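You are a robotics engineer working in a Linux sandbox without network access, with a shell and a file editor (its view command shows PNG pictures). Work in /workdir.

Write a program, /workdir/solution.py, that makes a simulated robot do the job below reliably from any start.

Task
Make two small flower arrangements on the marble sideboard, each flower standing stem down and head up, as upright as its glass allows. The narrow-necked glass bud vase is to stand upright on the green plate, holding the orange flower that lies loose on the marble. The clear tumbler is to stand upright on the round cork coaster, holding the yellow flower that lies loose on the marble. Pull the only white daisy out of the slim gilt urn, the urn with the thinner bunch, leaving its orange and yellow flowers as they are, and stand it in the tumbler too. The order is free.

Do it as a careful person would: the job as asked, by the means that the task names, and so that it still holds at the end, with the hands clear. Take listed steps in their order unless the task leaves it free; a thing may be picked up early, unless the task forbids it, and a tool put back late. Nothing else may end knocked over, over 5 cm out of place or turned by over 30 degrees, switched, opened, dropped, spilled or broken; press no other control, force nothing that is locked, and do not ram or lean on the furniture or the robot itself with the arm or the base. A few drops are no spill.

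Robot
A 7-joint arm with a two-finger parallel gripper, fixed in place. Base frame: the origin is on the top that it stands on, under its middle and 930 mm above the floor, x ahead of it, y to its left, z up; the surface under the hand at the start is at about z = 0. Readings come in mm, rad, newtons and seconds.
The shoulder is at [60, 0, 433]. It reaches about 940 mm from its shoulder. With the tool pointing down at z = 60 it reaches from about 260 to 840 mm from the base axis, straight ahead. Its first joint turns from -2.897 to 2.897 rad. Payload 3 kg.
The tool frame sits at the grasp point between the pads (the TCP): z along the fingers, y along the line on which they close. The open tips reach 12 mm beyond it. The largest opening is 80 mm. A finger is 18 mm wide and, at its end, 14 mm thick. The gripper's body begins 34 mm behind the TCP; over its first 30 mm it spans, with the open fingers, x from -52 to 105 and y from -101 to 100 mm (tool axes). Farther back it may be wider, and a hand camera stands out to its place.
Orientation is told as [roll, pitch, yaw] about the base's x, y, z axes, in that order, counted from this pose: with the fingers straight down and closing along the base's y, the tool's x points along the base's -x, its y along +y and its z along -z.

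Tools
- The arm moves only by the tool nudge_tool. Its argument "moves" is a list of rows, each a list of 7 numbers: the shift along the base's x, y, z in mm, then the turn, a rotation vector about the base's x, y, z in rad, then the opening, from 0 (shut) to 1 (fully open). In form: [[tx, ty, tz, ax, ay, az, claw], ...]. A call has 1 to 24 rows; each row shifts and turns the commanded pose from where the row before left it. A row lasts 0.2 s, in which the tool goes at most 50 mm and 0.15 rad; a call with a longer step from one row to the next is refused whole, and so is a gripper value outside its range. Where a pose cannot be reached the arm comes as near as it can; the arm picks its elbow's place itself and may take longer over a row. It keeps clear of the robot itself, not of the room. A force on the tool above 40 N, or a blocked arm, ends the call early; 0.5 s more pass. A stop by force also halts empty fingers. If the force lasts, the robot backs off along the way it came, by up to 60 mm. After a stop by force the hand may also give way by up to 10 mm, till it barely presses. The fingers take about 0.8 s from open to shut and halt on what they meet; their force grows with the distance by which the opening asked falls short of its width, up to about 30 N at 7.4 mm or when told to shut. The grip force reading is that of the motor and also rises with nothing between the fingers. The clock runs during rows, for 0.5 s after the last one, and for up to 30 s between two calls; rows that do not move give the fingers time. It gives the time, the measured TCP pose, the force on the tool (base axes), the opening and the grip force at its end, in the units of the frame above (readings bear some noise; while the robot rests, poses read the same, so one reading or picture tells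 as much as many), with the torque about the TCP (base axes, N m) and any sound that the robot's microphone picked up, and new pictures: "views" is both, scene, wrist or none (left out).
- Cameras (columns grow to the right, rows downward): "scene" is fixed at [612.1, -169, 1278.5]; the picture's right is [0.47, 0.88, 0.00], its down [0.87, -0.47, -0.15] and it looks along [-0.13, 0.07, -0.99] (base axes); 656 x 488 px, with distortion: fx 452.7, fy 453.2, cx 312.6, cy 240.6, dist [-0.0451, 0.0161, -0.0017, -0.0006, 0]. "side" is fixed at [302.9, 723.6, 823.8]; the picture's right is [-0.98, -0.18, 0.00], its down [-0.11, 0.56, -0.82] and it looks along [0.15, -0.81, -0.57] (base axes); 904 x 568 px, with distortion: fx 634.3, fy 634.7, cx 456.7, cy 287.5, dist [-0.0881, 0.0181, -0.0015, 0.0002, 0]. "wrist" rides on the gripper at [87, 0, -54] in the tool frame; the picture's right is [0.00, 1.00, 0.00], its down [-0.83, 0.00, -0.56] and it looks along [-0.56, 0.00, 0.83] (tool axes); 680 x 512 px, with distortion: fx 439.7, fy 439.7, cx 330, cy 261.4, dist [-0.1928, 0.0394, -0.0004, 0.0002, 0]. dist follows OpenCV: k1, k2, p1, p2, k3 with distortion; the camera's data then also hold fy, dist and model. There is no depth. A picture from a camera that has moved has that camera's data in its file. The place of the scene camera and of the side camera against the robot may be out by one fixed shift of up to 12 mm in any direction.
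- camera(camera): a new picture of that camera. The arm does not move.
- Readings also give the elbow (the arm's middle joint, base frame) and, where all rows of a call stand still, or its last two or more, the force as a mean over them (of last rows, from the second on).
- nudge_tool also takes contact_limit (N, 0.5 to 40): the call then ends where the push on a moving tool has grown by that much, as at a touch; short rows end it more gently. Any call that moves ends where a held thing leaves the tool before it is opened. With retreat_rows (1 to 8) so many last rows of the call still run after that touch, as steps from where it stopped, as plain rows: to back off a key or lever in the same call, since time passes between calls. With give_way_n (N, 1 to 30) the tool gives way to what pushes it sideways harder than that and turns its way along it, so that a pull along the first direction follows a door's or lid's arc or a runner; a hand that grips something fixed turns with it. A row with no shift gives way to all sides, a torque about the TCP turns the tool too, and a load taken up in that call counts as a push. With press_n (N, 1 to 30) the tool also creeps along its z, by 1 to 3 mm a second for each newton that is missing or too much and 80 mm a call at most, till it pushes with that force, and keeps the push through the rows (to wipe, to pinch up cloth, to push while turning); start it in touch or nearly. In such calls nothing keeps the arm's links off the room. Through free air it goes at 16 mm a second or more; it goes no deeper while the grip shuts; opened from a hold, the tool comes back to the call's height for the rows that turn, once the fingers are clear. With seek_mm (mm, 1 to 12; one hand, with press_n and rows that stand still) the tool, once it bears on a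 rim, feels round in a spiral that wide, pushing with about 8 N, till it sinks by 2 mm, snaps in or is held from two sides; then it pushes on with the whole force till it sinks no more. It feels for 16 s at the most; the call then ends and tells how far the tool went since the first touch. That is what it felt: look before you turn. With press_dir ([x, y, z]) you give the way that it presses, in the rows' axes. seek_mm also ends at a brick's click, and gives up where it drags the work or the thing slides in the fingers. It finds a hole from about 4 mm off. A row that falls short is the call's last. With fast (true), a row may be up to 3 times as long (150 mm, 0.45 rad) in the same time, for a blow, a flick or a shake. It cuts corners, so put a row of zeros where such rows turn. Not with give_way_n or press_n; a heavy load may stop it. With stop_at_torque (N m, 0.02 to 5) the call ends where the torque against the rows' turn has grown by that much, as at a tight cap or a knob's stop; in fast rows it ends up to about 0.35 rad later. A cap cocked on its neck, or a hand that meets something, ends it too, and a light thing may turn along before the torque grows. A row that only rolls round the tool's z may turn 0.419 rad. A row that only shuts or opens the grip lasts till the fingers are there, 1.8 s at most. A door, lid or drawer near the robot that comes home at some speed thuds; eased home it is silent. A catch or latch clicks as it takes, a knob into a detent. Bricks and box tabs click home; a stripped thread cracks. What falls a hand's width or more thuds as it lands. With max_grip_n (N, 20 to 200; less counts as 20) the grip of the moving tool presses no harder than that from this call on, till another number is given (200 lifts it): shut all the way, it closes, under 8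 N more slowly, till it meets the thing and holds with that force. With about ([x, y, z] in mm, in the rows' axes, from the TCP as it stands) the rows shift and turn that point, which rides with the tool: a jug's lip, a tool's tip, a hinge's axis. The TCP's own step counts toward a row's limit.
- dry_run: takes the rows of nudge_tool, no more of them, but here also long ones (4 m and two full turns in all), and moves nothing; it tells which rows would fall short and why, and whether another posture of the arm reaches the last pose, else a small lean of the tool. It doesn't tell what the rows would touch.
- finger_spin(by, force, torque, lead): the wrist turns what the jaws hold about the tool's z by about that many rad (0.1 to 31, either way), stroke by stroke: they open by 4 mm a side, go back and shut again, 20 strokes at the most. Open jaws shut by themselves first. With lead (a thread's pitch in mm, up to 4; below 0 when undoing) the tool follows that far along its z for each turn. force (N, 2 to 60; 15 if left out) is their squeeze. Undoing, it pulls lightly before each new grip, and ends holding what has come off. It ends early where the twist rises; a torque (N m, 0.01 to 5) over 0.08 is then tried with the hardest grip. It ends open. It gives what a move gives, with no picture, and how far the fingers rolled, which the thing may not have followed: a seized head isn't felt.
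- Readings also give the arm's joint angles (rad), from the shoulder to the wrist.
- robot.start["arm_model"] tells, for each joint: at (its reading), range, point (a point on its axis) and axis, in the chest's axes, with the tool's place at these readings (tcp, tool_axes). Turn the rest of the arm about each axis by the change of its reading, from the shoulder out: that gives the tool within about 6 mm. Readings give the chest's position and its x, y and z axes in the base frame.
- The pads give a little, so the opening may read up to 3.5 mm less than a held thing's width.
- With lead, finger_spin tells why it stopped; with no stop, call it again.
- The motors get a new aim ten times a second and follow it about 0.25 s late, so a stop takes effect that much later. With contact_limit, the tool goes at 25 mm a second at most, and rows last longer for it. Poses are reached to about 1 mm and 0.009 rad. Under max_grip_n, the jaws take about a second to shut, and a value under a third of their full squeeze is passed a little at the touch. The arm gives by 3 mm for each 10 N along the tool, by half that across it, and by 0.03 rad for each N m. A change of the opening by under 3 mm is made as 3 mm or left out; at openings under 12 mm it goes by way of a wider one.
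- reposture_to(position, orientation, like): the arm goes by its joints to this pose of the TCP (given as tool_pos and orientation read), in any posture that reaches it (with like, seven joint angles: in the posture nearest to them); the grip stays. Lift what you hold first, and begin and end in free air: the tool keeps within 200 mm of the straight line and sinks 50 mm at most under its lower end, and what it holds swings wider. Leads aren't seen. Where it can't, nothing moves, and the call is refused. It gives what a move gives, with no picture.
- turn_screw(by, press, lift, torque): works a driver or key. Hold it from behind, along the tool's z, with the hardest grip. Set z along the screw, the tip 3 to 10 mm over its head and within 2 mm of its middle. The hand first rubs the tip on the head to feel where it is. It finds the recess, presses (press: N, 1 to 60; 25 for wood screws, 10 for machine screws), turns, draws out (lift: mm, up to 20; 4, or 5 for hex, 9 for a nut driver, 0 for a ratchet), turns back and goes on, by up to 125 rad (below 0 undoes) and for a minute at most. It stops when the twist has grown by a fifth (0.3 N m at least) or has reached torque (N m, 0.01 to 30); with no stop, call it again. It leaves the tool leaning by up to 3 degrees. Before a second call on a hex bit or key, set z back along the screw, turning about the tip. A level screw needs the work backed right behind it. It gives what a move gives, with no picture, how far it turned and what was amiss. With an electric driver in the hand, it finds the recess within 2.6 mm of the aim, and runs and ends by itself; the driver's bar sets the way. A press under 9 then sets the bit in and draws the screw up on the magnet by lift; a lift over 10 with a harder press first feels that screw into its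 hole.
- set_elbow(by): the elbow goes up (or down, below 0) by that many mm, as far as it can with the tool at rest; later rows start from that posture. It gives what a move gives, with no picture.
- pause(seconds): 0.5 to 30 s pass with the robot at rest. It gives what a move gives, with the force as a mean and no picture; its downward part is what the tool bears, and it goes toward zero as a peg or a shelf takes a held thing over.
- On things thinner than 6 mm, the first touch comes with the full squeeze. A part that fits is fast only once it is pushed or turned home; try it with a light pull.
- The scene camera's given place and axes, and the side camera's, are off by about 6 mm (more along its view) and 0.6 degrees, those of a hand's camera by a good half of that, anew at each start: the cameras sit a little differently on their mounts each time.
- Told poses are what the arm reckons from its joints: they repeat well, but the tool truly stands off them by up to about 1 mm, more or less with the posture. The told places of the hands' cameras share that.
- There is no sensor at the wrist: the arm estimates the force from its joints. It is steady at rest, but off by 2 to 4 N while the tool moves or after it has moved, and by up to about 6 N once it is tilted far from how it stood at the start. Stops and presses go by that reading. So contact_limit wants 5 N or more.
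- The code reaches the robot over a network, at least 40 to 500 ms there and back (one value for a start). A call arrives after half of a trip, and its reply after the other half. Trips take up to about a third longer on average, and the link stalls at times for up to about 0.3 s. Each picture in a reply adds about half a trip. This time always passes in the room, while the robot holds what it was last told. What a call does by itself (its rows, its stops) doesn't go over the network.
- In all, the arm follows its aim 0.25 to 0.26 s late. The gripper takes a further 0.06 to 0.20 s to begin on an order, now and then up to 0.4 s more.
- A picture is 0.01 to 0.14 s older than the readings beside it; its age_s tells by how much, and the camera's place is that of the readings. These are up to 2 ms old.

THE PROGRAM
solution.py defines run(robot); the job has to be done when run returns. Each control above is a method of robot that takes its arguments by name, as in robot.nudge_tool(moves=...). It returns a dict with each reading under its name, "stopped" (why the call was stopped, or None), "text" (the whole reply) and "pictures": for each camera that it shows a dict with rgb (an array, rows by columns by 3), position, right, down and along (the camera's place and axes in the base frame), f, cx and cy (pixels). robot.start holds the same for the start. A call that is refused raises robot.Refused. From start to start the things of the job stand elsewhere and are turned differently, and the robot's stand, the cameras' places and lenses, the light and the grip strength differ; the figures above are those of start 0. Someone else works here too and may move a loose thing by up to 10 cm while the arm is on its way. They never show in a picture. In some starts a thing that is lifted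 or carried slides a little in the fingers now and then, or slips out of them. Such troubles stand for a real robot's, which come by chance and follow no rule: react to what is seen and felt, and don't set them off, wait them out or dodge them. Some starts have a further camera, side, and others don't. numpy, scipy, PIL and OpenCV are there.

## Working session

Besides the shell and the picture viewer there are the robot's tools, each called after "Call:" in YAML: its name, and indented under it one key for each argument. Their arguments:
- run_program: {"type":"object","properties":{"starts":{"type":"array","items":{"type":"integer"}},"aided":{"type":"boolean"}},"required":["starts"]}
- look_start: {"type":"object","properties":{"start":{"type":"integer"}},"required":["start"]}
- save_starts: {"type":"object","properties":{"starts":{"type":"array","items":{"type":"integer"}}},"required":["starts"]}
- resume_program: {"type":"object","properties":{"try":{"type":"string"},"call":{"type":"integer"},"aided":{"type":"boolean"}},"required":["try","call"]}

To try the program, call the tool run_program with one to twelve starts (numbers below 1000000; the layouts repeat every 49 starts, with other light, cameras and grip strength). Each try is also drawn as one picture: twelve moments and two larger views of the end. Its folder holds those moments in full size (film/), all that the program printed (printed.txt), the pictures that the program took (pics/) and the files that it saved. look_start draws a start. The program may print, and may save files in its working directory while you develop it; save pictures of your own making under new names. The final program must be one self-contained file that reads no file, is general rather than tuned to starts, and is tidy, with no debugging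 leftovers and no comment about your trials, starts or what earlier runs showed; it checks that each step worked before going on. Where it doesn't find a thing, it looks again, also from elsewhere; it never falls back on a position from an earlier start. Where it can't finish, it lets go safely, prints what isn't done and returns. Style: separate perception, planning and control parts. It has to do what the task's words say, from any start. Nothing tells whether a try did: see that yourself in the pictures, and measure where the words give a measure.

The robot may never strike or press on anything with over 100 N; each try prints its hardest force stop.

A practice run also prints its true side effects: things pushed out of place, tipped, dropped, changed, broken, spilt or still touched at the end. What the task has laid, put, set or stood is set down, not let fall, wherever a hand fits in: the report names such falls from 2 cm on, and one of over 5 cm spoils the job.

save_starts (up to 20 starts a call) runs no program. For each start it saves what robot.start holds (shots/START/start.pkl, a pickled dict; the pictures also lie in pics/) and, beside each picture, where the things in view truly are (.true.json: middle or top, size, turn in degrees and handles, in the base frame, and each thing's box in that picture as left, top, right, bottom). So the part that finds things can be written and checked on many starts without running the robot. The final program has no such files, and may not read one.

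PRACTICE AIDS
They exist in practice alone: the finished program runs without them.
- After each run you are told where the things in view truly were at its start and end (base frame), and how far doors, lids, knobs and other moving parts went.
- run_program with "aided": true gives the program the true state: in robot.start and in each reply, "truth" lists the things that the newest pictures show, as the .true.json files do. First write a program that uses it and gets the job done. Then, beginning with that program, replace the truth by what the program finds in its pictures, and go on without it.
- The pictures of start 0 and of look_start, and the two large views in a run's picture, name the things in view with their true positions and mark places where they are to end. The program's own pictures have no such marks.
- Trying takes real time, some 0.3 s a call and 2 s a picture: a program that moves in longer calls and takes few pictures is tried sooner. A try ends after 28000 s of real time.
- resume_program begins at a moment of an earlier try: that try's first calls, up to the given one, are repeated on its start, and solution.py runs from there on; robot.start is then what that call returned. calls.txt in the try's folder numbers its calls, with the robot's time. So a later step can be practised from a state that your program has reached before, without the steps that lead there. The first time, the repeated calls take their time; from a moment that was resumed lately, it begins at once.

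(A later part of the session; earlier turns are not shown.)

```bash
cd /workdir && ls && wc -l src/* && cat build.sh && cat x/devwrap.py
```

```text
base.py
build.sh
carve.npz
circ.pkl
dev.py
ds.py
f1.txt
f2.txt
feas.py
kin_test.py
lg.py
mont.py
mounts.pkl
pics
runs
shots
solution.py
src
start0
sub.py
summ.py
summ2.py
t.py
t2.py
t3.py
truelay.py
v
x
    19 src/00_head.py
   114 src/10_geometry.py
   174 src/15_things.py
   202 src/20_camera.py
   158 src/22_rounds.py
   139 src/24_flowers.py
    66 src/26_held.py
   144 src/28_observer.py
   112 src/30_arm.py
   168 src/32_room.py
   226 src/34_search.py
   292 src/36_moves.py
    92 src/40_control.py
   397 src/50_job.py
  2303 total
#!/bin/sh
cd /workdir; cat src/[0-9]*.py > base.py
if [ "$1" = final ]; then cp base.py solution.py; else cat base.py x/devwrap.py $1 > solution.py; fi
python3 -c "import ast;ast.parse(open('solution.py').read())"


# ---- development logging ----
import pickle, sys, time, traceback
np.set_printoptions(precision=1,suppress=True,linewidth=220)
_out=open('dev.txt','w'); _log=[]; _true={}; _J=[None]
def print(*a):
    _out.write(' '.join(str(x) for x in a)+'\n'); _out.flush()
def _t(): return _J[0].arm.reading['time_s']
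def _truth(r):
    t=r.get('truth') if hasattr(r,'get') else None
    return [] if t is None else t['things'] if isinstance(t,dict) else t
_KEEP=('bud vase','tumbler','side plate','coaster','silk daisy','spare silk marigold')
_pic=Arm.picture
def _picture(self,camera):
    p=_pic(self,camera); f=sys._getframe(2); names=[]
    while f and f.f_code.co_name not in('_attempt','run'): names.append(f.f_code.co_name); f=f.f_back
    names=[n for n in names if n not in('attempt','wrapped')]
    j=_J[0]; th=[t for t in _truth(self.reading) if t['name'] in _KEEP]
    _log.append(dict(label=f'{len(_log)} '+'<'.join(names[:2]),camera=camera,pose=self.pose,opening=self.opening,joints=self.joints,things=th,t=_t(),
        held=j.held and j.held.name,flower=None if j.flower is None else j.flower.frame,mount=j.observer.mount.error.copy(),
        marble=j.layout.marble and (j.layout.marble.outward,j.layout.marble.front),urns={k.name:v for k,v in j.layout.urns.items()},places={k.name:v for k,v in j.layout.places.items()},flowers={k.name:v.frame for k,v in j.layout.flowers.items()}))
    print(f'   [{_log[-1]["label"]}] t {_t():.0f} open {self.opening}')
    for t in th:
        if t['name'] in _KEEP[:4] and ('centre' in t or t['name'] in _KEEP[2:4]):
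            c=np.array(t.get('centre',t.get('top')),float); old=_true.get(t['name']); _true[t['name']]=c
            if j.held and j.held.name==t['name']: print('      true in hand',to_local(self.pose,c),'tilt',t.get('tilt'))
            elif old is not None and level_gap(old,c)>2.5: print('      CHANGED',t['name'],old,'->',c,t.get('tilt'))
    return p
Arm.picture=_picture
def _wrap(cls,name,show):
    f=getattr(cls,name)
    def wrapped(self,*a,**k):
        r=f(self,*a,**k); show(self,r,*a,**k); return r
    setattr(cls,name,wrapped)
_N={VASE:'bud vase',TUMBLER:'tumbler',PLATE:'side plate',COASTER:'coaster'}
def _deg(f): return round(np.degrees(angle_between(f.axis,UP)),1)
def _near(p):
    th=[t for t in _log[-1]['things'] if 'silk' in t['name'] and 'centre' in t]
    if not th: return ''
    t=min(th,key=lambda t:norm(t['centre']-p)); return f"true tilt {t.get('tilt')} off {p-t['centre']}"
_wrap(Observer,'spot',lambda s,r,thing,view,reach=0: print('      spot',thing.name,r,s.layout.places[thing],'err',(s.layout.places[thing]-_true[_N[thing]])[:2] if _N[thing] in _true else ''))
_wrap(Observer,'lies_still',lambda s,r,*a: print('      lies_still',r))
_wrap(Observer,'shows_flower',lambda s,r,*a: print('      shows_flower',r))
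_wrap(FlowerSearch,'best',lambda s,r,*a: print('      match',s.kind.name,s.holder and s.holder.name,len(s.views),f'{r[1]:.2f} {r[2]:.2f}',*(() if r[0] is None else ('tilt',_deg(r[0]),'tip',r[0].tip-(s.layout.floor_of(s.holder)[0] if s.holder else 0),_near(r[0].at(114.5)) if r[2]>.2 else ''))))
_wrap(HeadTracker,'follow',lambda s,r,*a: print('      track',s.slide*[1,1,57.3,57.3,100],f'{r[1]:.2f} tilt',_deg(r[0].moved(_J[0].arm.pose)),_near(r[0].moved(_J[0].arm.pose).at(114.5))))
_wrap(Arm,'touch',lambda s,r,*a: print('      touch',r and round(r,1),s.reading['stopped']))
_wrap(Looker,'begin',lambda s,r,m,what: (m.cost>2.5 or np.abs(s.arm.joints-m.joints).max()>.15) and print('      begin',what,f'cost {m.cost:.1f} posture off {np.abs(s.arm.joints-m.joints).max():.2f}'))
_att=Job.attempt
def _attempt(self,method,thing):
    print(f'{method.__name__} {getattr(thing,"name","")} t {_t():.0f} cpu {time.process_time():.0f} mount {self.observer.mount.error*[1,1,1,57,57,57]}')
    _att(self,method,thing)
Job.attempt=_attempt
def run(robot):
    _J[0]=j=Job(robot)
    try: j.run()
    except Exception: print(traceback.format_exc())
    finally: print('END t',_t()); pickle.dump(_log,open('log.pkl','wb'))
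```

```bash
cd /workdir && cat src/00_head* src/10_geometry* src/15_things* src/20_camera*
```

```text
"""Makes two small flower arrangements on a marble sideboard.

The parts, in order: geometry, the things and their sizes, perception (pictures
to places), planning (places to motions), control (motions to robot calls) and
the job itself, which looks, acts and checks step by step.
"""

import copy
import heapq
from collections import Counter
from dataclasses import dataclass, field
from functools import cached_property

import cv2
import numpy as np
from scipy import ndimage, optimize
from scipy.spatial.transform import Rotation


# =============================================================================
# Geometry (mm and rad, base frame; a pose is a 4 x 4 matrix)
# =============================================================================

UP = np.array([0.0, 0.0, 1.0])
TOOL_DOWN = np.diag([-1.0, 1.0, -1.0])


def unit(v):
    v = np.asarray(v, float)
    return v / np.maximum(np.linalg.norm(v, axis=-1, keepdims=True), 1e-12)


def norm(v):
    return float(np.linalg.norm(v))


def at_height(p, z):
    return np.array([p[0], p[1], z], float)


def level_gap(a, b):
    return float(np.hypot(a[0] - b[0], a[1] - b[1]))


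def heading(angle):
    return np.array([np.cos(angle), np.sin(angle), 0.0])


def leaning(azimuth, tilt):
    """The downward direction, tilted towards an azimuth."""
    return heading(azimuth) * np.sin(tilt) - UP * np.cos(tilt)


def bearing(v):
    return float(np.arctan2(v[1], v[0]))


def wrap(angle):
    return (angle + np.pi) % (2 * np.pi) - np.pi


def angle_between(a, b):
    return float(np.arccos(np.clip(unit(a) @ unit(b), -1, 1)))


def turn(axis, angle):
    return Rotation.from_rotvec(unit(axis) * angle).as_matrix()


def turn_between(a, b):
    """The shortest turn that takes direction a to direction b."""
    return turn(np.cross(a, b), angle_between(a, b))


def rotvec(matrix):
    return Rotation.from_matrix(matrix).as_rotvec()


def make_pose(axes, position):
    pose = np.eye(4)
    pose[:3, :3] = axes
    pose[:3, 3] = position
    return pose


def tool_axes(along, closing):
    """Tool axes with the fingers along one direction, closing as near as may be along another."""
    z = unit(along)
    y = unit(closing - (closing @ z) * z)
    return np.column_stack([np.cross(y, z), y, z])


def shifted(pose, shift):
    return make_pose(pose[:3, :3], pose[:3, 3] + shift)


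def turned_about(pose, matrix, pivot):
    return make_pose(matrix @ pose[:3, :3], pivot + matrix @ (pose[:3, 3] - pivot))


def to_base(pose, points):
    return np.asarray(points, float) @ pose[:3, :3].T + pose[:3, 3]


def to_local(pose, points):
    return (np.asarray(points, float) - pose[:3, 3]) @ pose[:3, :3]


def blend(a, b, part):
    step = Rotation.from_rotvec(rotvec(b[:3, :3] @ a[:3, :3].T) * part).as_matrix()
    return make_pose(step @ a[:3, :3], a[:3, 3] + part * (b[:3, 3] - a[:3, 3]))


def pose_gap(a, b):
    return norm(b[:3, 3] - a[:3, 3]), norm(rotvec(b[:3, :3] @ a[:3, :3].T))


def poses_between(a, b, step_mm, step_rad):
    distance, angle = pose_gap(a, b)
    count = max(1, int(np.ceil(max(distance / step_mm, angle / step_rad))))
    return [blend(a, b, (k + 1) / count) for k in range(count)]


def circle_points(centre, radius, count):
    angles = np.linspace(0, 2 * np.pi, count, endpoint=False)
    return centre + radius * np.column_stack([np.cos(angles), np.sin(angles), np.zeros(count)])


def ball_points(centre, radius):
    rings = [circle_points(UP * np.sin(rise), np.cos(rise), 16) for rise in np.linspace(-1.3, 1.3, 7)]
    return centre + radius * np.vstack(rings)


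# =============================================================================
# The things and their sizes
# =============================================================================

@dataclass(frozen=True)
class Round:
    """A round thing, known in pictures by the circle of its upper edge."""
    name: str
    radius: float
    height: float
    floor: float    # height of the face that it carries things on
    rings: tuple    # its outline, as rings: inner, outer, low, high, rounding


@dataclass(frozen=True)
class Urn:
    name: str
    looks: tuple    # where petals are, and are not: inner, outer, height, weight
    rings: tuple


@dataclass(frozen=True)
class Kind:
    """A kind of flower. Lengths run along the stem from its tip."""
    name: str
    length: float   # to the middle of the head
    knee: float     # to the bend in the stem
    bend: float
    hold: float     # to where the fingers take it

    def points(self, distance):
        """Points of the stem, in the flower's frame."""
        upper = np.maximum(np.asarray(distance, float) - self.knee, 0)
        return np.stack([upper * np.sin(self.bend), 0 * upper, distance - upper * (1 - np.cos(self.bend))], axis=-1)

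    def ring(self, distance, radius, count):
        """Points round the upper stem, in the flower's frame."""
        return self.points(distance) + circle_points(np.zeros(3), radius, count) @ turn([0, 1, 0], self.bend).T


VASE = Round('bud vase', 11.0, 149.7, 12.0, ((0, 15, 0, 68, 20), (0, 0, 60, 138, 14)))
TUMBLER = Round('tumbler', 38.8, 91.2, 12.0, ((0, 38, 0, 90, 3),))
PLATE = Round('green plate', 99.2, 19.5, 6.0, ((0, 96, 0, 4, 3), (75, 97, 0, 17, 3)))
COASTER = Round('cork coaster', 50.3, 3.0, 6.0, ((0, 48, 0, 4, 2),))
SWAY = Round('room that a flower may fall into', 0.0, 0.0, 0.0, ((0, 150, 130, 240, 45),))
SUPPORT = {VASE: PLATE, TUMBLER: COASTER}
OFF_CENTRE = {PLATE: 16.0, COASTER: 10.0}   # how far from its middle a glass may stand
TUMBLER_TAPER, RIM_WIDTH = 0.06, 4.5

SLIM_URN = Urn('slim urn', ((100, 128, 360, 1.0), (72, 92, 235, 0.8), (142, 165, 350, -0.8), (0, 55, 250, -1.0)),
               ((0, 72, 0, 100, 5), (0, 70, 120, 240, 30), (0, 108, 290, 300, 36), (116, 116, 330, 366, 31)))
FULL_URN = Urn('full urn', ((120, 155, 340, 1.0), (0, 45, 5, 0.7), (190, 220, 340, -0.9), (75, 105, 0, -0.4)),
               ((0, 72, 0, 100, 5), (0, 80, 130, 240, 35), (0, 0, 330, 330, 182)))
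HOLDER_FLOOR, HOLDER_TOP, BUNCH_TOP = 184.0, 236.0, 397.0
HOLDER_PLAY = 0.016     # the lean of a stem in its hole of the urn's holder

ORANGE = Kind('orange flower', 222.0, 120.0, 0.0, 172.0)
YELLOW = Kind('yellow flower', 222.0, 120.0, 0.0, 172.0)
DAISY = Kind('white daisy', 262.0, 120.0, 0.218, 208.0)
GLASS_FOR = {YELLOW: TUMBLER, DAISY: TUMBLER, ORANGE: VASE}
MOST_LEAN = 0.3         # of a flower that counts as upright
STEM_RADIUS, HEAD_RADIUS = 2.5, 33.0
LEAF_DEPTH = 30.0       # the leaves begin this far below the middle of a head
DISC_RISE, DISC_RADIUS = 4.0, 8.5       # the daisy's yellow disc, above the middle of its head
RESTING_HEAD = 22.5     # the middle of a lying flower's head above the marble
MARBLE_DEPTH, WORK_LENGTH = 692.0, 1000.0
MIRROR_FRAME = 62.0     # how far the mirror's frame stands out from the wall


@dataclass
class Flower:
    """A flower's frame has its origin at the tip, z up the stem and x the way that the stem bends."""
    kind: Kind
    frame: np.ndarray

    @classmethod
    def pointing(cls, kind, tip, axis, bend_way):
        return cls(kind, make_pose(tool_axes(axis, np.cross(axis, bend_way)), tip))

    @property
    def tip(self):
        return self.frame[:3, 3]

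    @property
    def axis(self):
        return self.frame[:3, 2]

    @property
    def upper_axis(self):
        return self.axis * np.cos(self.kind.bend) + self.frame[:3, 0] * np.sin(self.kind.bend)

    @property
    def head(self):
        return self.at(self.kind.length)

    def at(self, distance):
        return to_base(self.frame, self.kind.points(distance))

    def moved(self, pose):
        return Flower(self.kind, pose @ self.frame)

    def in_frame(self, pose):
        return self.moved(np.linalg.inv(pose))


@dataclass
class Marble:
    """The sideboard's top: a strip between the wall and the front edge."""
    outward: np.ndarray
    front: float

    @property
    def back(self):
        return self.front - MARBLE_DEPTH

    @property
    def along(self):
        """The way along the wall that lies ahead of the robot."""
        across = np.cross(UP, self.outward)
        return across * np.sign(across[0])

    def holds(self, points, margin=0.0):
        depth = np.asarray(points) @ self.outward
        return (depth > self.back + margin) & (depth < self.front - margin)


@dataclass
class Layout:
    """Where things are believed to be. A place is the middle of a thing's foot."""
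    marble: Marble = None
    urns: dict = field(default_factory=dict)
    places: dict = field(default_factory=dict)
    flowers: dict = field(default_factory=dict)

    def surface(self, points):
        """The height of the marble, the coaster or the plate under some points."""
        heights = np.zeros(np.shape(points)[:-1])
        for support in SUPPORT.values():
            if support in self.places:
                out = np.linalg.norm((points - self.places[support])[..., :2], axis=-1) / support.radius
                heights = np.where(out < 1, np.interp(out, [0.65, 1], [support.floor, support.height]), heights)
        return heights

    def floor_of(self, holder):
        """The middle and the radius of the floor on which stems stand in a glass or urn."""
        if holder is SLIM_URN:
            return self.urns[holder] + UP * HOLDER_FLOOR, 45.0
        return self.places[holder] + UP * holder.floor, 31.0 if holder is TUMBLER else 24.0

    def holder_of(self, flower):
        """The glass or urn that a flower stands in, if any."""
        if flower.axis[2] > 0.5:
            for glass in SUPPORT:
                if glass in self.places and level_gap(flower.tip, self.places[glass]) < 36 and flower.tip[2] < 50:
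                    return glass
            if flower.tip[2] > HOLDER_FLOOR - 10 and level_gap(flower.tip, self.urns[SLIM_URN]) < 60:
                return SLIM_URN
        return None

    def kinds_in(self, glass):
        return [kind for kind, flower in self.flowers.items() if self.holder_of(flower) is glass]

    def knows(self, thing):
        return thing in self.urns or thing in self.places or thing in self.flowers

    def is_done(self, thing):
        """Whether a glass stands on its support, or a flower upright in its glass."""
        if thing in SUPPORT:
            support = SUPPORT[thing]
            return (self.knows(thing) and self.knows(support)
                    and level_gap(self.places[thing], self.places[support]) < OFF_CENTRE[support])
        return thing in self.kinds_in(GLASS_FOR[thing]) and angle_between(self.flowers[thing].axis, UP) < MOST_LEAN


# =============================================================================
# Perception: pictures
# =============================================================================

def ramp(value, low, high):
    """0 at low, 1 at high, straight between."""
    return np.clip((value - low) / (high - low), 0, 1)


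def within(value, low, high, edge):
    return ramp(value, low - edge, low) * ramp(value, high + edge, high)


def blurred(image, sigma):
    return cv2.GaussianBlur(image, (0, 0), sigma)


def white_balanced(rgb):
    """A picture scaled so that the marble, or whatever else is pale, is neutral and of brightness 1."""
    pixels = rgb[::4, ::4].reshape(-1, 3) + np.float32(1)
    high, low = pixels.max(axis=1), pixels.min(axis=1)
    pale = pixels[(low > 0.66 * high) & (high > 90) & (high < 250)]
    if len(pale) < 50:
        return (rgb + np.float32(1)) / np.float32(170)
    white = np.median(pale / pale.mean(axis=1, keepdims=True), axis=0) * np.median(pale)
    return np.minimum((rgb + 1.0) / white, 256 / white.max()).astype(np.float32)


@dataclass
class Sightings:
    """The wrist camera's sights of a circle's centre while it stood still: told poses, and rays in the camera's frame."""
    height: float
    poses: list = field(default_factory=list)
    rays: list = field(default_factory=list)

    def hits(self, correction):
        """Where the rays meet the circle's level, and one over the noise of each."""
        poses = np.array(self.poses) @ correction
        rays = np.einsum('nij,nj->ni', poses[:, :3, :3], self.rays)
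        lengths = (self.height - poses[:, 2, 3]) / rays[:, 2]
        return poses[:, :2, 3] + rays[:, :2] * lengths[:, None], -rays[:, 2] / (0.4 + lengths / 700)


class Mount:
    """How the wrist camera truly sits against its told place, learned from circles seen from several sides."""

    SPREAD = np.array([3.0] * 3 + [0.005] * 3)

    def __init__(self):
        self.error, self.pose, self.series = np.zeros(6), np.eye(4), []

    @staticmethod
    def correction(error):
        return make_pose(Rotation.from_rotvec(error[3:]).as_matrix(), error[:3])

    def misses(self, error):
        """By how many times their noise the rays of each series miss their common centre."""
        misses = [error / self.SPREAD]
        for sightings in self.series:
            hits, weights = sightings.hits(self.correction(error))
            misses.append(((hits - np.average(hits, 0, weights ** 2)) * weights[:, None]).ravel())
        return np.concatenate(misses)

    def adjust(self):
        self.error = optimize.least_squares(self.misses, self.error, x_scale=self.SPREAD, loss='soft_l1').x
        self.pose = self.correction(self.error)


class View:
    """A picture with its camera, and maps of how well each pixel matches a material."""

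    def __init__(self, picture, mount=None):
        self.rgb = white_balanced(np.asarray(picture['rgb'])[:, :, :3])
        axes = Rotation.from_matrix(np.column_stack([picture['right'], picture['down'], picture['along']]))
        self.told, self.mount = make_pose(axes.as_matrix(), picture['position']), mount
        self.trust = 0.25 if mount is None else 1.0     # a fixed camera's place is known only roughly
        self.focal = np.array([picture['f'], picture.get('fy', picture['f'])], float)
        self.middle = np.array([picture['cx'], picture['cy']], float)
        self.dist = np.array(picture.get('dist', np.zeros(5)), float)
        self.size = np.array(self.rgb.shape[1::-1])
        self.widest = np.abs(self.undistort(np.array([[0, 0], [0, 1], [1, 0], [1, 1]]) * self.size)).max(axis=0) * 1.05
        self.open = np.pad(np.ones(self.size[::-1] - 4, np.float32), 2)

    @property
    def pose(self):
        return self.told if self.mount is None else self.told @ self.mount.pose

    @property
    def eye(self):
        return self.pose[:3, 3]

    def distort(self, flat):
        k1, k2, p1, p2, k3 = self.dist
        x, y = flat[..., 0], flat[..., 1]
        r2 = x * x + y * y
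        gain = 1 + r2 * (k1 + r2 * (k2 + r2 * k3))
        return np.stack([x * gain + 2 * p1 * x * y + p2 * (r2 + 2 * x * x),
                         y * gain + 2 * p2 * x * y + p1 * (r2 + 2 * y * y)], axis=-1)

    def undistort(self, pixels):
        target = (np.asarray(pixels, float) - self.middle) / self.focal
        flat = target.copy()
        for _ in range(20):
            flat = np.clip(flat + target - self.distort(flat), -1.6, 1.6)
        return flat

    def project(self, points):
        """Pixels (column, row) of points; those out of sight fall just outside the picture."""
        local = to_local(self.pose, points)
        flat = np.clip(local[..., :2] / np.maximum(local[..., 2:], 1e-3), -self.widest, self.widest)
        return self.distort(flat) * self.focal + self.middle

    def rays(self, pixels):
        flat = self.undistort(pixels)
        return unit(np.concatenate([flat, np.ones_like(flat[..., :1])], axis=-1)) @ self.pose[:3, :3].T

    def on_level(self, point, z):
        """Where the sight of a point meets the level plane at height z."""
        return self.eye + (point - self.eye) * (z - self.eye[2]) / (point[2] - self.eye[2])

    def mm_per_pixel(self, points):
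        return np.linalg.norm(points - self.eye, axis=-1) / self.focal[0]

    def without(self, bodies):
        """The same view, with the pixels hidden on which some convex bodies (sets of points) appear."""
        view = copy.copy(self)
        view.open = self.open.copy()
        for points in bodies:
            ahead = points[to_local(self.pose, points)[:, 2] > 15]
            if len(ahead) > len(points) / 2:
                cv2.fillConvexPoly(view.open, cv2.convexHull(self.project(ahead).astype(np.int32)), 0.0)
        return view

    @staticmethod
    def read(image, pixels):
        return ndimage.map_coordinates(image, pixels.reshape(-1, 2).T[::-1], order=1).reshape(pixels.shape[:-1])

    def sample(self, image, points):
        """A map's values at points, and how far each point is in open sight."""
        pixels = self.project(points)
        return self.read(image, pixels), self.read(self.open, pixels)

    def shows(self, points):
        return self.read(self.open, self.project(points)) > 0.99

    @cached_property
    def hsv(self):
        return cv2.split(cv2.cvtColor(blurred(self.rgb, 0.7), cv2.COLOR_RGB2HSV))

    @cached_property
    def light(self):
        return self.rgb.mean(axis=2)

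    @cached_property
    def marble(self):
        _, saturation, value = self.hsv
        return ramp(saturation, 0.16, 0.09) * ramp(value, 0.3, 0.5)

    @cached_property
    def glaze(self):
        hue, saturation, value = self.hsv
        return within(hue, 100, 140, 20) * ramp(saturation, 0.05, 0.36) * ramp(value, 0.12, 0.25)

    @cached_property
    def cork(self):
        hue, saturation, value = self.hsv
        return within(hue, 22, 42, 10) * ramp(saturation, 0.05, 0.36) * ramp(saturation, 0.72, 0.6) * ramp(value, 0.25, 0.45)

    @cached_property
    def petal(self):
        hue, saturation, value = self.hsv
        return within(hue, 15, 47, 4) * ramp(saturation, 0.62, 0.78) * ramp(value, 0.1, 0.25)

    @cached_property
    def discs(self):
        """The middles of daisies, yellow spots amid white: column, row and radius in pixels."""
        hue, saturation, value = self.hsv
        _, _, stats, middles = cv2.connectedComponentsWithStats(((self.petal > 0.5) & (hue > 33)).astype(np.uint8))
        white, found = ramp(saturation, 0.3, 0.2) * ramp(value, 0.15, 0.3), []
        for (_, _, width, height, area), middle in zip(stats[1:], middles[1:]):
            radius = max(width, height) / 2
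            if area > 12 and area > 1.2 * radius ** 2:
                around = np.sort(self.read(white, middle + circle_points(np.zeros(3), 1.45 * radius + 1.5, 16)[:, :2]))
                if around[2:].mean() > 0.85:
                    found.append((*middle, radius))
        return np.array(found).reshape(-1, 3)

    def dark_lines(self, width):
        """How much darker than their surroundings the lines up to so many pixels wide are, as a share."""
        size = 2 * int(width / 2 + 2) + 1
        light = blurred(self.light, 0.6)
        return 1 - light / cv2.morphologyEx(light, cv2.MORPH_CLOSE, cv2.getStructuringElement(cv2.MORPH_ELLIPSE, (size, size)))

    def stems(self, scale):
        """Stems seen at so many mm per pixel: from near they are green, from afar just thin and dark."""
        hue, saturation, value = self.hsv
        green = within(hue, 62, 104, 8) * ramp(saturation, 0.25, 0.45) * ramp(value, 0.6, 0.42)
        warm = ramp(hue, 58, 48) * ramp(saturation, 0.25, 0.4)
        thin = ramp(self.dark_lines(3 * STEM_RADIUS / scale), 0.15, 0.6) * (1 - warm)
        return np.maximum(green, thin).astype(np.float32)
```

```bash
cd /workdir && cat src/22_rounds* src/24_flowers* src/26_held*
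```

```text
# =============================================================================
# Perception: the marble, the urns and the round things
# =============================================================================

class Chart:
    """A level grid of points, on which pictures are laid out as seen from straight above."""

    def __init__(self, corner, along, lengths, pitch):
        first, second = (np.arange(0, length + pitch, pitch) for length in lengths)
        self.points = at_height(corner, 0) + first[:, None, None] * along + second[None, :, None] * np.cross(UP, along)
        self.pitch = pitch

    @classmethod
    def around(cls, middle, reach, pitch):
        return cls(np.asarray(middle) - reach, heading(0), (2 * reach, 2 * reach), pitch)

    @classmethod
    def over(cls, marble, pitch, margin=0.0):
        """The marble ahead of the robot, as far as the arm reaches."""
        side = marble.outward @ np.cross(UP, marble.along)
        corner = marble.outward * (marble.back - margin if side > 0 else marble.front + margin) + marble.along * (60 - margin)
        return cls(corner, marble.along, (WORK_LENGTH + 2 * margin, MARBLE_DEPTH + 2 * margin), pitch)

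    def lay(self, view, image, z):
        return [layer.astype(np.float32) for layer in view.sample(image, self.points + UP * z)]

    def ring(self, inner, outer):
        reach = int(outer / self.pitch) + 1
        radii = np.hypot(*np.mgrid[-reach:reach + 1, -reach:reach + 1])
        kernel = ramp(radii, inner / self.pitch - 0.5, inner / self.pitch + 0.5) * ramp(outer / self.pitch - radii, -0.5, 0.5)
        return (kernel / kernel.sum()).astype(np.float32)

    @staticmethod
    def gather(layer, kernel):
        """The mean of a layer's open part under a kernel, and the share that is open."""
        values, seen = layer
        total, share = (cv2.filter2D(part, -1, kernel, borderType=cv2.BORDER_CONSTANT) for part in (values * seen, seen))
        return total / np.maximum(share, 0.05), share

    def peak(self, score):
        index = np.unravel_index(np.argmax(score), score.shape)
        return self.points[index], float(score[index])


def find_marble(views):
    """The marble, from its front edge: the straight border, near the robot, between a pale strip and the floor."""
    chart, votes = Chart((-100, -900, 0), heading(0), (1100, 1800), 7.0), 0
    for view in views:
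        floor = 1 - np.maximum.reduce([view.marble, view.glaze, view.petal])
        values, seen = chart.lay(view, view.marble - floor, 0)
        votes = votes + values * seen
    votes, points = np.clip(votes, -1, 1).ravel(), chart.points.reshape(-1, 3)
    step, origin = 2.0, 800
    edges = origin + np.arange(int(MARBLE_DEPTH / 2 / step))
    best, marble = 1500.0, None
    for angle in np.radians(np.arange(0.1, 360, 0.4)):
        below = np.cumsum(np.bincount(np.round(points @ heading(angle) / step).astype(int) + origin, votes, 2 * origin))
        contrast = sum(weight * (2 * below[edges] - below[edges - band] - below[edges + band])
                       for band, weight in ((200, 0.25), (12, 4.0)))
        if contrast.max() > best:
            best, marble = contrast.max(), Marble(heading(angle), (np.argmax(contrast) + 0.5) * step)
    return marble


def find_urn(views, marble, urn, others=()):
    """The place, apart from other urns, at which an urn's rings best match the petals and gilt in some pictures."""
    chart, score = Chart.over(marble, 4.0, 200.0), 0
    for inner, outer, z, weight in urn.looks:
        means, shares = zip(*(chart.gather(chart.lay(view, view.petal, z), chart.ring(inner, outer)) for view in views))
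        trust = np.array(shares) * np.array([view.trust for view in views])[:, None, None]
        score = score + weight * (trust * (np.array(means) - 0.3)).sum(axis=0) / (trust.sum(axis=0) + 0.1)
    allowed = marble.holds(chart.points, 100)
    for other in others:
        allowed &= np.linalg.norm(chart.points - other, axis=-1) > 330
    place, strength = chart.peak(score * allowed)
    return place if strength > 0.45 else None


@dataclass
class Circle:
    centre: np.ndarray
    radius: float
    share: float    # of its outline that was seen


def circle_matches(view, thing, chart, z):
    """How much each point of a chart looks like the centre of a thing's upper edge at height z."""
    radius = thing.radius
    if thing in SUPPORT:
        blur = float(np.median(view.mm_per_pixel(chart.points[::8, ::8] + UP * z)))
        half = max(1.6, 0.8 * blur, 0.6 * chart.pitch)
        layer = chart.lay(view, ramp(view.dark_lines(RIM_WIDTH / blur), 0.04, 0.4), z)
        on, share = chart.gather(layer, chart.ring(radius - half, radius + half))
        beside = [chart.gather(layer, chart.ring(radius + low * half, radius + high * half))[0] for low, high in ((-4, -2), (2, 4))]
        return (on - 0.5 * sum(beside)) * ramp(share, 0.2, 0.6)
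    layer = chart.lay(view, view.glaze if thing is PLATE else view.cork, z)
    inside, share = chart.gather(layer, chart.ring(0.75 * radius, radius))
    return (inside - chart.gather(layer, chart.ring(radius, 1.25 * radius))[0]) * ramp(share, 0.2, 0.6)


def sharpest(responses, offsets):
    """For each row of responses, the offset of the greatest one, between samples, and its size."""
    index = np.clip(responses.argmax(axis=1), 1, responses.shape[1] - 2)
    before, top, after = (responses[np.arange(len(index)), index + k] for k in (-1, 0, 1))
    nudge = np.clip(0.5 * (before - after) / np.minimum(before - 2 * top + after, -1e-9), -1, 1)
    return offsets[index] + nudge * (offsets[1] - offsets[0]), top


def trace_circle(view, thing, centre):
    """Fits a circle to a thing's edge, found along spokes from about its centre."""
    spokes, radius = circle_points(np.zeros(3), 1.0, 72), thing.radius
    blur = float(view.mm_per_pixel(centre))
    side = max(RIM_WIDTH * 0.6, 2.2 * blur)
    for reach in (2.0 + 2.0 * blur + 0.02 * radius, 1.0 + 1.2 * blur):
        offsets = np.linspace(-reach, reach, 25)
        image = view.light if thing in SUPPORT else view.glaze if thing is PLATE else view.cork
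        image = blurred(image, max(0.6, 0.7 / blur))
        (inner, seen_in), (middle, _), (outer, seen_out) = (
            view.sample(image, centre + spokes[:, None] * (radius + offsets + shift)[:, None]) for shift in (-side, 0, side))
        if thing in SUPPORT:
            found, _ = sharpest((inner + outer) / 2 - middle, offsets)
            beside = np.minimum(inner, outer)
            clear = ((middle < 0.88 * beside) & (beside > 0.3)).any(axis=1)
        else:
            found, contrast = sharpest(ndimage.gaussian_filter1d(-np.gradient(middle, axis=1), 1.5), offsets)
            clear = (inner - outer).max(axis=1) > 0.45
        clear &= (seen_in * seen_out).min(axis=1) > 0.99
        terms, good = np.column_stack([spokes[:, :2], np.ones(len(spokes))]), clear
        for limit in (2.5, 1.5, 1.0):
            if good.sum() < 18:
                return None
            change = np.linalg.lstsq(terms[good], found[good], rcond=None)[0]
            good = clear & (np.abs(terms @ change - found) < limit * (0.3 + 0.5 * blur + 0.008 * radius))
        centre, radius = centre + [*change[:2], 0], radius + change[2]
    return Circle(centre, radius, good.mean())


def find_circle(view, thing, layout, near=None, reach=20.0):
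    """A thing's upper edge in a picture, within reach of a place or else anywhere on the marble."""
    pitch = min(thing.radius / 8, 4.0) if thing not in SUPPORT else 1.0 if near is not None else 1.6
    chart = Chart.over(layout.marble, pitch) if near is None else Chart.around(near, reach + 1.4 * thing.radius, pitch)
    allowed = layout.marble.holds(chart.points, 25)
    if near is not None:
        allowed &= np.linalg.norm(chart.points[..., :2] - near[:2], axis=-1) < reach
    z = thing.height + (near[2] if near is not None else 0.0)
    score = circle_matches(view, thing, chart, z) * allowed
    for _ in range(3):
        place, strength = chart.peak(score)
        if strength < 0.15:
            break
        ground = min(layout.surface(place), PLATE.floor) if thing in SUPPORT else 0.0
        circle = trace_circle(view, thing, view.on_level(at_height(place, z), ground + thing.height))
        if circle and abs(circle.radius - thing.radius) < 0.07 * thing.radius + 0.5 and circle.share > 0.45:
            return circle
        score[np.linalg.norm(chart.points - place, axis=-1) < thing.radius] = 0
    return None


# =============================================================================
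# Perception: flowers
# =============================================================================

class FlowerSearch:
    """Finds a flower in some pictures by shaking many guesses and keeping those that match best.

    The flower stands in a holder (a glass or the slim urn) or, with none, lies on the marble.
    """

    def __init__(self, views, layout, kind, holder, about, known=()):
        self.views, self.layout, self.kind, self.holder = views, layout, kind, holder
        self.random = np.random.default_rng(2)
        self.scales = [float(view.mm_per_pixel(about)) for view in views]
        self.stems = [view.stems(scale) for view, scale in zip(views, self.scales)]
        for view, scale, stems in zip(views, self.scales, self.stems):
            for other in known:
                line = view.project(other.at(np.linspace(0, other.kind.length, 20))).astype(np.int32)
                cv2.polylines(stems, [line], False, 0.0, int(2.6 * STEM_RADIUS / scale) + 2)

    def settle(self, tips, axes, bends):
        """Frames (n, 4, 4) as near to the given tips, stems and bends as the flower can rest."""
        layout, kind = self.layout, self.kind
        if self.holder is None:
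            bow, _, span = kind.points(kind.length)
            axes = unit(axes * [1, 1, 0])
            bends = unit(bends - axes * (axes * bends).sum(axis=1, keepdims=True))
            low, high = layout.surface(tips) + STEM_RADIUS, layout.surface(tips + axes * span) + RESTING_HEAD
            rise = np.maximum(high - low - bow * bends[:, 2], 0) / span
            tips, axes = np.column_stack([tips[:, :2], low]), axes * np.sqrt(1 - rise[:, None] ** 2) + UP * rise[:, None]
        else:
            floor, radius = layout.floor_of(self.holder)
            out = (tips - floor) * [1, 1, 0]
            tips = floor + unit(out) * np.minimum(np.linalg.norm(out, axis=1, keepdims=True), radius)
            if self.holder is SLIM_URN:
                axes = unit(UP + HOLDER_PLAY * unit(bends * [1, 1, 0]))
        frames = np.tile(np.eye(4), (len(tips), 1, 1))
        across = unit(np.cross(axes, bends))
        frames[:, :3] = np.stack([np.cross(across, axes), across, axes, tips], axis=-1)
        return frames

    def guesses(self, count=12000):
        """Random ways to stand in the holder, mostly against its rim."""
        (floor, radius), random = self.layout.floor_of(self.holder), self.random
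        tips, tops, bends = (unit(random.normal(size=(count, 3)) * [1, 1, 0]) for _ in range(3))
        tips = floor + tips * radius * random.random((count, 1)) ** 0.4
        if self.holder is SLIM_URN:
            return self.settle(tips, tops, bends)
        tops *= (self.holder.radius - 4) * random.random((count, 1)) ** 0.15
        return self.settle(tips, unit(floor + tops + UP * (self.holder.height - self.holder.floor) - tips), bends)

    def lying_guesses(self, count=60000):
        """Random ways to lie along lines through pairs of stem pixels on the marble."""
        spots = [np.zeros((0, 3))]
        for view, stems in zip(self.views, self.stems):
            rays = view.rays(np.argwhere(stems * view.open > 0.6)[::2, ::-1])
            rays = rays[rays[:, 2] < -0.2]
            spots.append(view.eye + rays * (10 - view.eye[2]) / rays[:, 2:])
        spots = np.vstack(spots)
        spots = spots[self.layout.marble.holds(spots, 5) & (np.linalg.norm(spots, axis=1) < WORK_LENGTH)]
        first, second = spots[self.random.integers(len(spots), size=(2, count))] if len(spots) else np.zeros((2, 1, 3))
        spare = self.kind.length - LEAF_DEPTH - np.linalg.norm(second - first, axis=1)
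        keep = np.flatnonzero((spare > 0) & (spare < 130))[:12000]
        axes = unit(second - first)[keep]
        tips = first[keep] - axes * (spare[keep] * self.random.random(len(keep)))[:, None]
        return self.settle(tips, axes, self.random.normal(size=axes.shape))

    def shaken(self, frames, spread, copies):
        frames = np.repeat(frames, copies, axis=0)
        shake = self.random.normal(size=(4, len(frames), 3)) * spread * self.random.random((len(frames), 1))
        axes, pivot = frames[:, :3, 2], self.kind.points(self.kind.length)
        bends = frames[:, :3, 0] + shake[2] / 8
        rolled = self.settle(frames[:, :3, 3], axes, bends)
        tips = frames[:, :3, 3] + (frames[:, :3, :3] - rolled[:, :3, :3]) @ pivot * (self.holder is SLIM_URN)
        tips += shake[0] + axes * shake[3][:, :1] * 2 * (self.holder is None)
        return self.settle(tips, unit(axes * 170 + shake[1] - shake[0]), bends)

    def matches(self, frames, blur):
        """How well the stems, heads and tips of frames match the pictures, blurred by so many mm."""
        kind, total, weight = self.kind, 0, 1e-3
        first = 100.0 if self.holder is SLIM_URN else 4.0
        parts = [kind.points(np.linspace(first, kind.length - LEAF_DEPTH - 6, 18)),
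                 kind.points([kind.length + DISC_RISE]) if kind is DAISY else kind.ring(kind.length, 22.0, 6),
                 kind.ring(kind.length - 18, 7.0, 3), kind.points(np.array([1.0, -1.0]) * max(blur, 2.0))]
        points = np.einsum('nij,mj->nmi', frames[:, :3, :3], np.vstack(parts)) + frames[:, None, :3, 3]
        cuts = np.cumsum([len(part) for part in parts[:-1]])
        for view, scale, stems in zip(self.views, self.scales, self.stems):
            sigma = max(blur, 2.0, 0.9 * scale)
            pixels = view.project(points)
            stem, head, leaves, tip = np.split(pixels, cuts, axis=1)
            soft = blurred(stems, sigma / scale)
            on_stem = np.tanh(view.read(soft - blurred(stems, (2.5 * sigma + 3) / scale), stem) * (0.35 + 0.75 * sigma)) / 0.76
            if kind is DAISY:
                discs = view.discs[np.abs(np.log(view.discs[:, 2] * scale / DISC_RADIUS)) < 0.7]
                away = np.linalg.norm(head[:, :, None] - discs[:, :2], axis=-1).min(axis=-1, initial=1e3) * scale
                on_head = 1 / (1 + (away / (1.5 * sigma)) ** 2)
            else:
                on_head = view.read(blurred(view.petal, max(blur, 4.0) / scale), head)
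            on_leaves = view.read(blurred(np.maximum(view.petal, ramp(view.light, 0.45, 0.25)), 4.0 / scale), leaves)
            on_tip = view.read(soft, tip) * [1, -1] * max(1.0, 0.45 * sigma) * 2
            seen = np.split(view.read(view.open, pixels), cuts, axis=1)
            seen[3] = seen[3].min(axis=1, keepdims=True)
            total = total + view.trust * np.array([(on * part).mean(axis=1) for on, part in zip((on_stem, on_head, on_leaves, on_tip), seen)])
            weight = weight + view.trust * np.array([0.2 + 0.8 * part.mean(axis=1) for part in seen])
        return total / weight

    def scores(self, frames, blur):
        weights = [1.0, 0.3, 0.15, 0.25] if self.holder is None else [1.0, 2.0 if self.holder is SLIM_URN else 0.7, 0.0, 0.0]
        scores = weights @ self.matches(frames, blur)
        if self.holder is SLIM_URN:     # its stems bend away from its axis
            out = unit((frames[:, :3] @ [*self.kind.points(self.kind.length), 1] - self.layout.urns[SLIM_URN]) * [1, 1, 0])
            scores -= 3 * (1 - (out * frames[:, :3, 0]).sum(axis=1))
        return scores

    def best(self, frames):
        """The best flower that comes of some first guesses, and how well its stem and its head match."""
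        if not len(frames):
            return None, 0.0, 0.0
        for blur in (7.0, 5.0, 3.5, 2.5, 1.6, 1.0, 0.5):
            kept = frames[np.argsort(-self.scores(frames, blur))[:int(20 + 15 * blur)]]
            frames = np.concatenate([kept, self.shaken(kept, blur, 1500 // len(kept))])
        frame = frames[np.argmax(self.scores(frames, 0.5))]
        stem, head = self.matches(frame[None], 0.5)[:2, 0]
        return Flower(self.kind, frame), float(stem), float(head)


def petal_hue(views, flower):
    """The hue of a marigold's petals in the picture that shows most of them."""
    hue, most = 0.0, 0.0
    for view in views:
        spot = np.zeros(view.open.shape, np.uint8)
        cv2.fillConvexPoly(spot, cv2.convexHull(view.project(ball_points(flower.head, HEAD_RADIUS)).astype(np.int32)), 1)
        petals = spot * view.open * view.petal > 0.9
        area = petals.sum() * view.mm_per_pixel(flower.head) ** 2 * view.trust
        if area > most:
            hue, most = float(np.median(view.hsv[0][petals])), area
    return hue


# =============================================================================
# Perception: a flower in the hand
# =============================================================================

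def edge_field(view):
    """The edges of a picture, as vectors of twice their angle: the same whichever side is the lighter."""
    light = blurred(np.log(view.rgb[:, :, :2].mean(axis=2) + 0.05), 1.0)
    slope = cv2.Scharr(light, -1, 1, 0, scale=1 / 32) + 1j * cv2.Scharr(light, -1, 0, 1, scale=1 / 32)
    edges = slope ** 2 / (np.abs(slope) ** 2 + 0.015 ** 2)
    return np.dstack([edges.real, edges.imag]).astype(np.float32)


class HeadTracker:
    """Tells how a flower has slid between the pads since it was gripped, from the edges of its petals.

    A slide is a shift along the tool's x and z, a turn about its y and z at the pads' middle,
    and the share by which the head has widened between the fingers.
    """

    DOME, DOME_SUNK = np.array([35.0, 21.0, 13.0]), 5.0     # half sizes of a head between the fingers
    LIKELY = np.array([4.0, 1.2, 0.12, 0.005, 0.03])

    def __init__(self, view, pose, held):
        self.held, self.slide = held, np.zeros(5)
        dome = pose @ make_pose(tool_axes(held.upper_axis, np.array([0, 1.0, 0])), held.at(held.kind.length - self.DOME_SUNK))
        edges = edge_field(view)
        colour = np.maximum(view.petal, view.marble * (held.kind is DAISY))
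        pixels = np.argwhere((np.linalg.norm(edges, axis=2) > 0.6) & (blurred(colour, 1.5) > 0.25))[:, ::-1]
        eye, rays = to_local(dome, view.eye) / self.DOME, view.rays(pixels) @ dome[:3, :3] / self.DOME
        nearest = -(rays @ eye) / (rays ** 2).sum(axis=1)
        inside = 1 - ((eye + rays * nearest[:, None]) ** 2).sum(axis=1)
        depth = nearest - np.sqrt(np.maximum(inside, 0) / (rays ** 2).sum(axis=1))
        keep = np.random.default_rng(3).permutation(np.flatnonzero(inside > -0.1))[:1500]
        self.points = to_local(pose, to_base(dome, (eye + rays * depth[:, None])[keep] * self.DOME))
        self.edges = edges[pixels[keep, 1], pixels[keep, 0]]
        self.camera = np.linalg.inv(pose) @ view.pose

    @staticmethod
    def motions(slides):
        poses = np.tile(np.eye(4), (len(slides), 1, 1))
        poses[:, :3, :3] = Rotation.from_rotvec(slides[:, [2, 2, 3]] * [0, 1, 1]).as_matrix()
        poses[:, :3, 3] = slides[:, [0, 0, 1]] * [1, 0, 1] + (UP - poses[:, :3, 2]) * PAD_MIDDLE
        return poses

    def matches(self, view, edges, slides, count=1500):
        poses = np.linalg.inv(self.camera) @ self.motions(slides)
        poses[:, :3, 1] *= 1 + slides[:, 4:]
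        points = self.points[:count] @ poses[:, :3, :3].transpose(0, 2, 1) + poses[:, None, :3, 3]
        pixels = view.distort(points[..., :2] / np.maximum(points[..., 2:], 1)) * view.focal + view.middle
        return (cv2.remap(edges, pixels.astype(np.float32), None, cv2.INTER_LINEAR) * self.edges[:count]).sum(axis=(1, 2)) / count

    def follow(self, view):
        """The flower in the tool frame as a new picture shows it, and how well its edges match."""
        edges, random = edge_field(view), np.random.default_rng(4)
        slides = self.slide + np.vstack([np.zeros(5), random.normal(size=(3000, 5)) * self.LIKELY * 1.3])
        for blur in (5.0, 3.5, 2.5, 1.5, 1.0, 0.7, 0.5):
            scores = self.matches(view, blurred(edges, blur) - blurred(edges, 4 * blur + 4), slides, 500 if blur > 2 else 1500)
            scores *= 1 - 0.015 * ((slides / self.LIKELY) ** 2).sum(axis=1)
            kept = slides[np.argsort(-scores)[:int(2 + 3 * blur)]]
            shake = random.normal(size=(400, 5)) * random.random((400, 1)) * [0.2, 0.15, 0.008, 0.002, 0.01] * blur
            shake[:, 1] += shake[:, 2] * 90 * random.random(400)
            slides = np.vstack([kept, kept[random.integers(len(kept), size=400)] + shake])
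        self.slide = slides[0]
        return self.held.moved(self.motions(slides[:1])[0]), float(self.matches(view, edges, slides[:1])[0])
```

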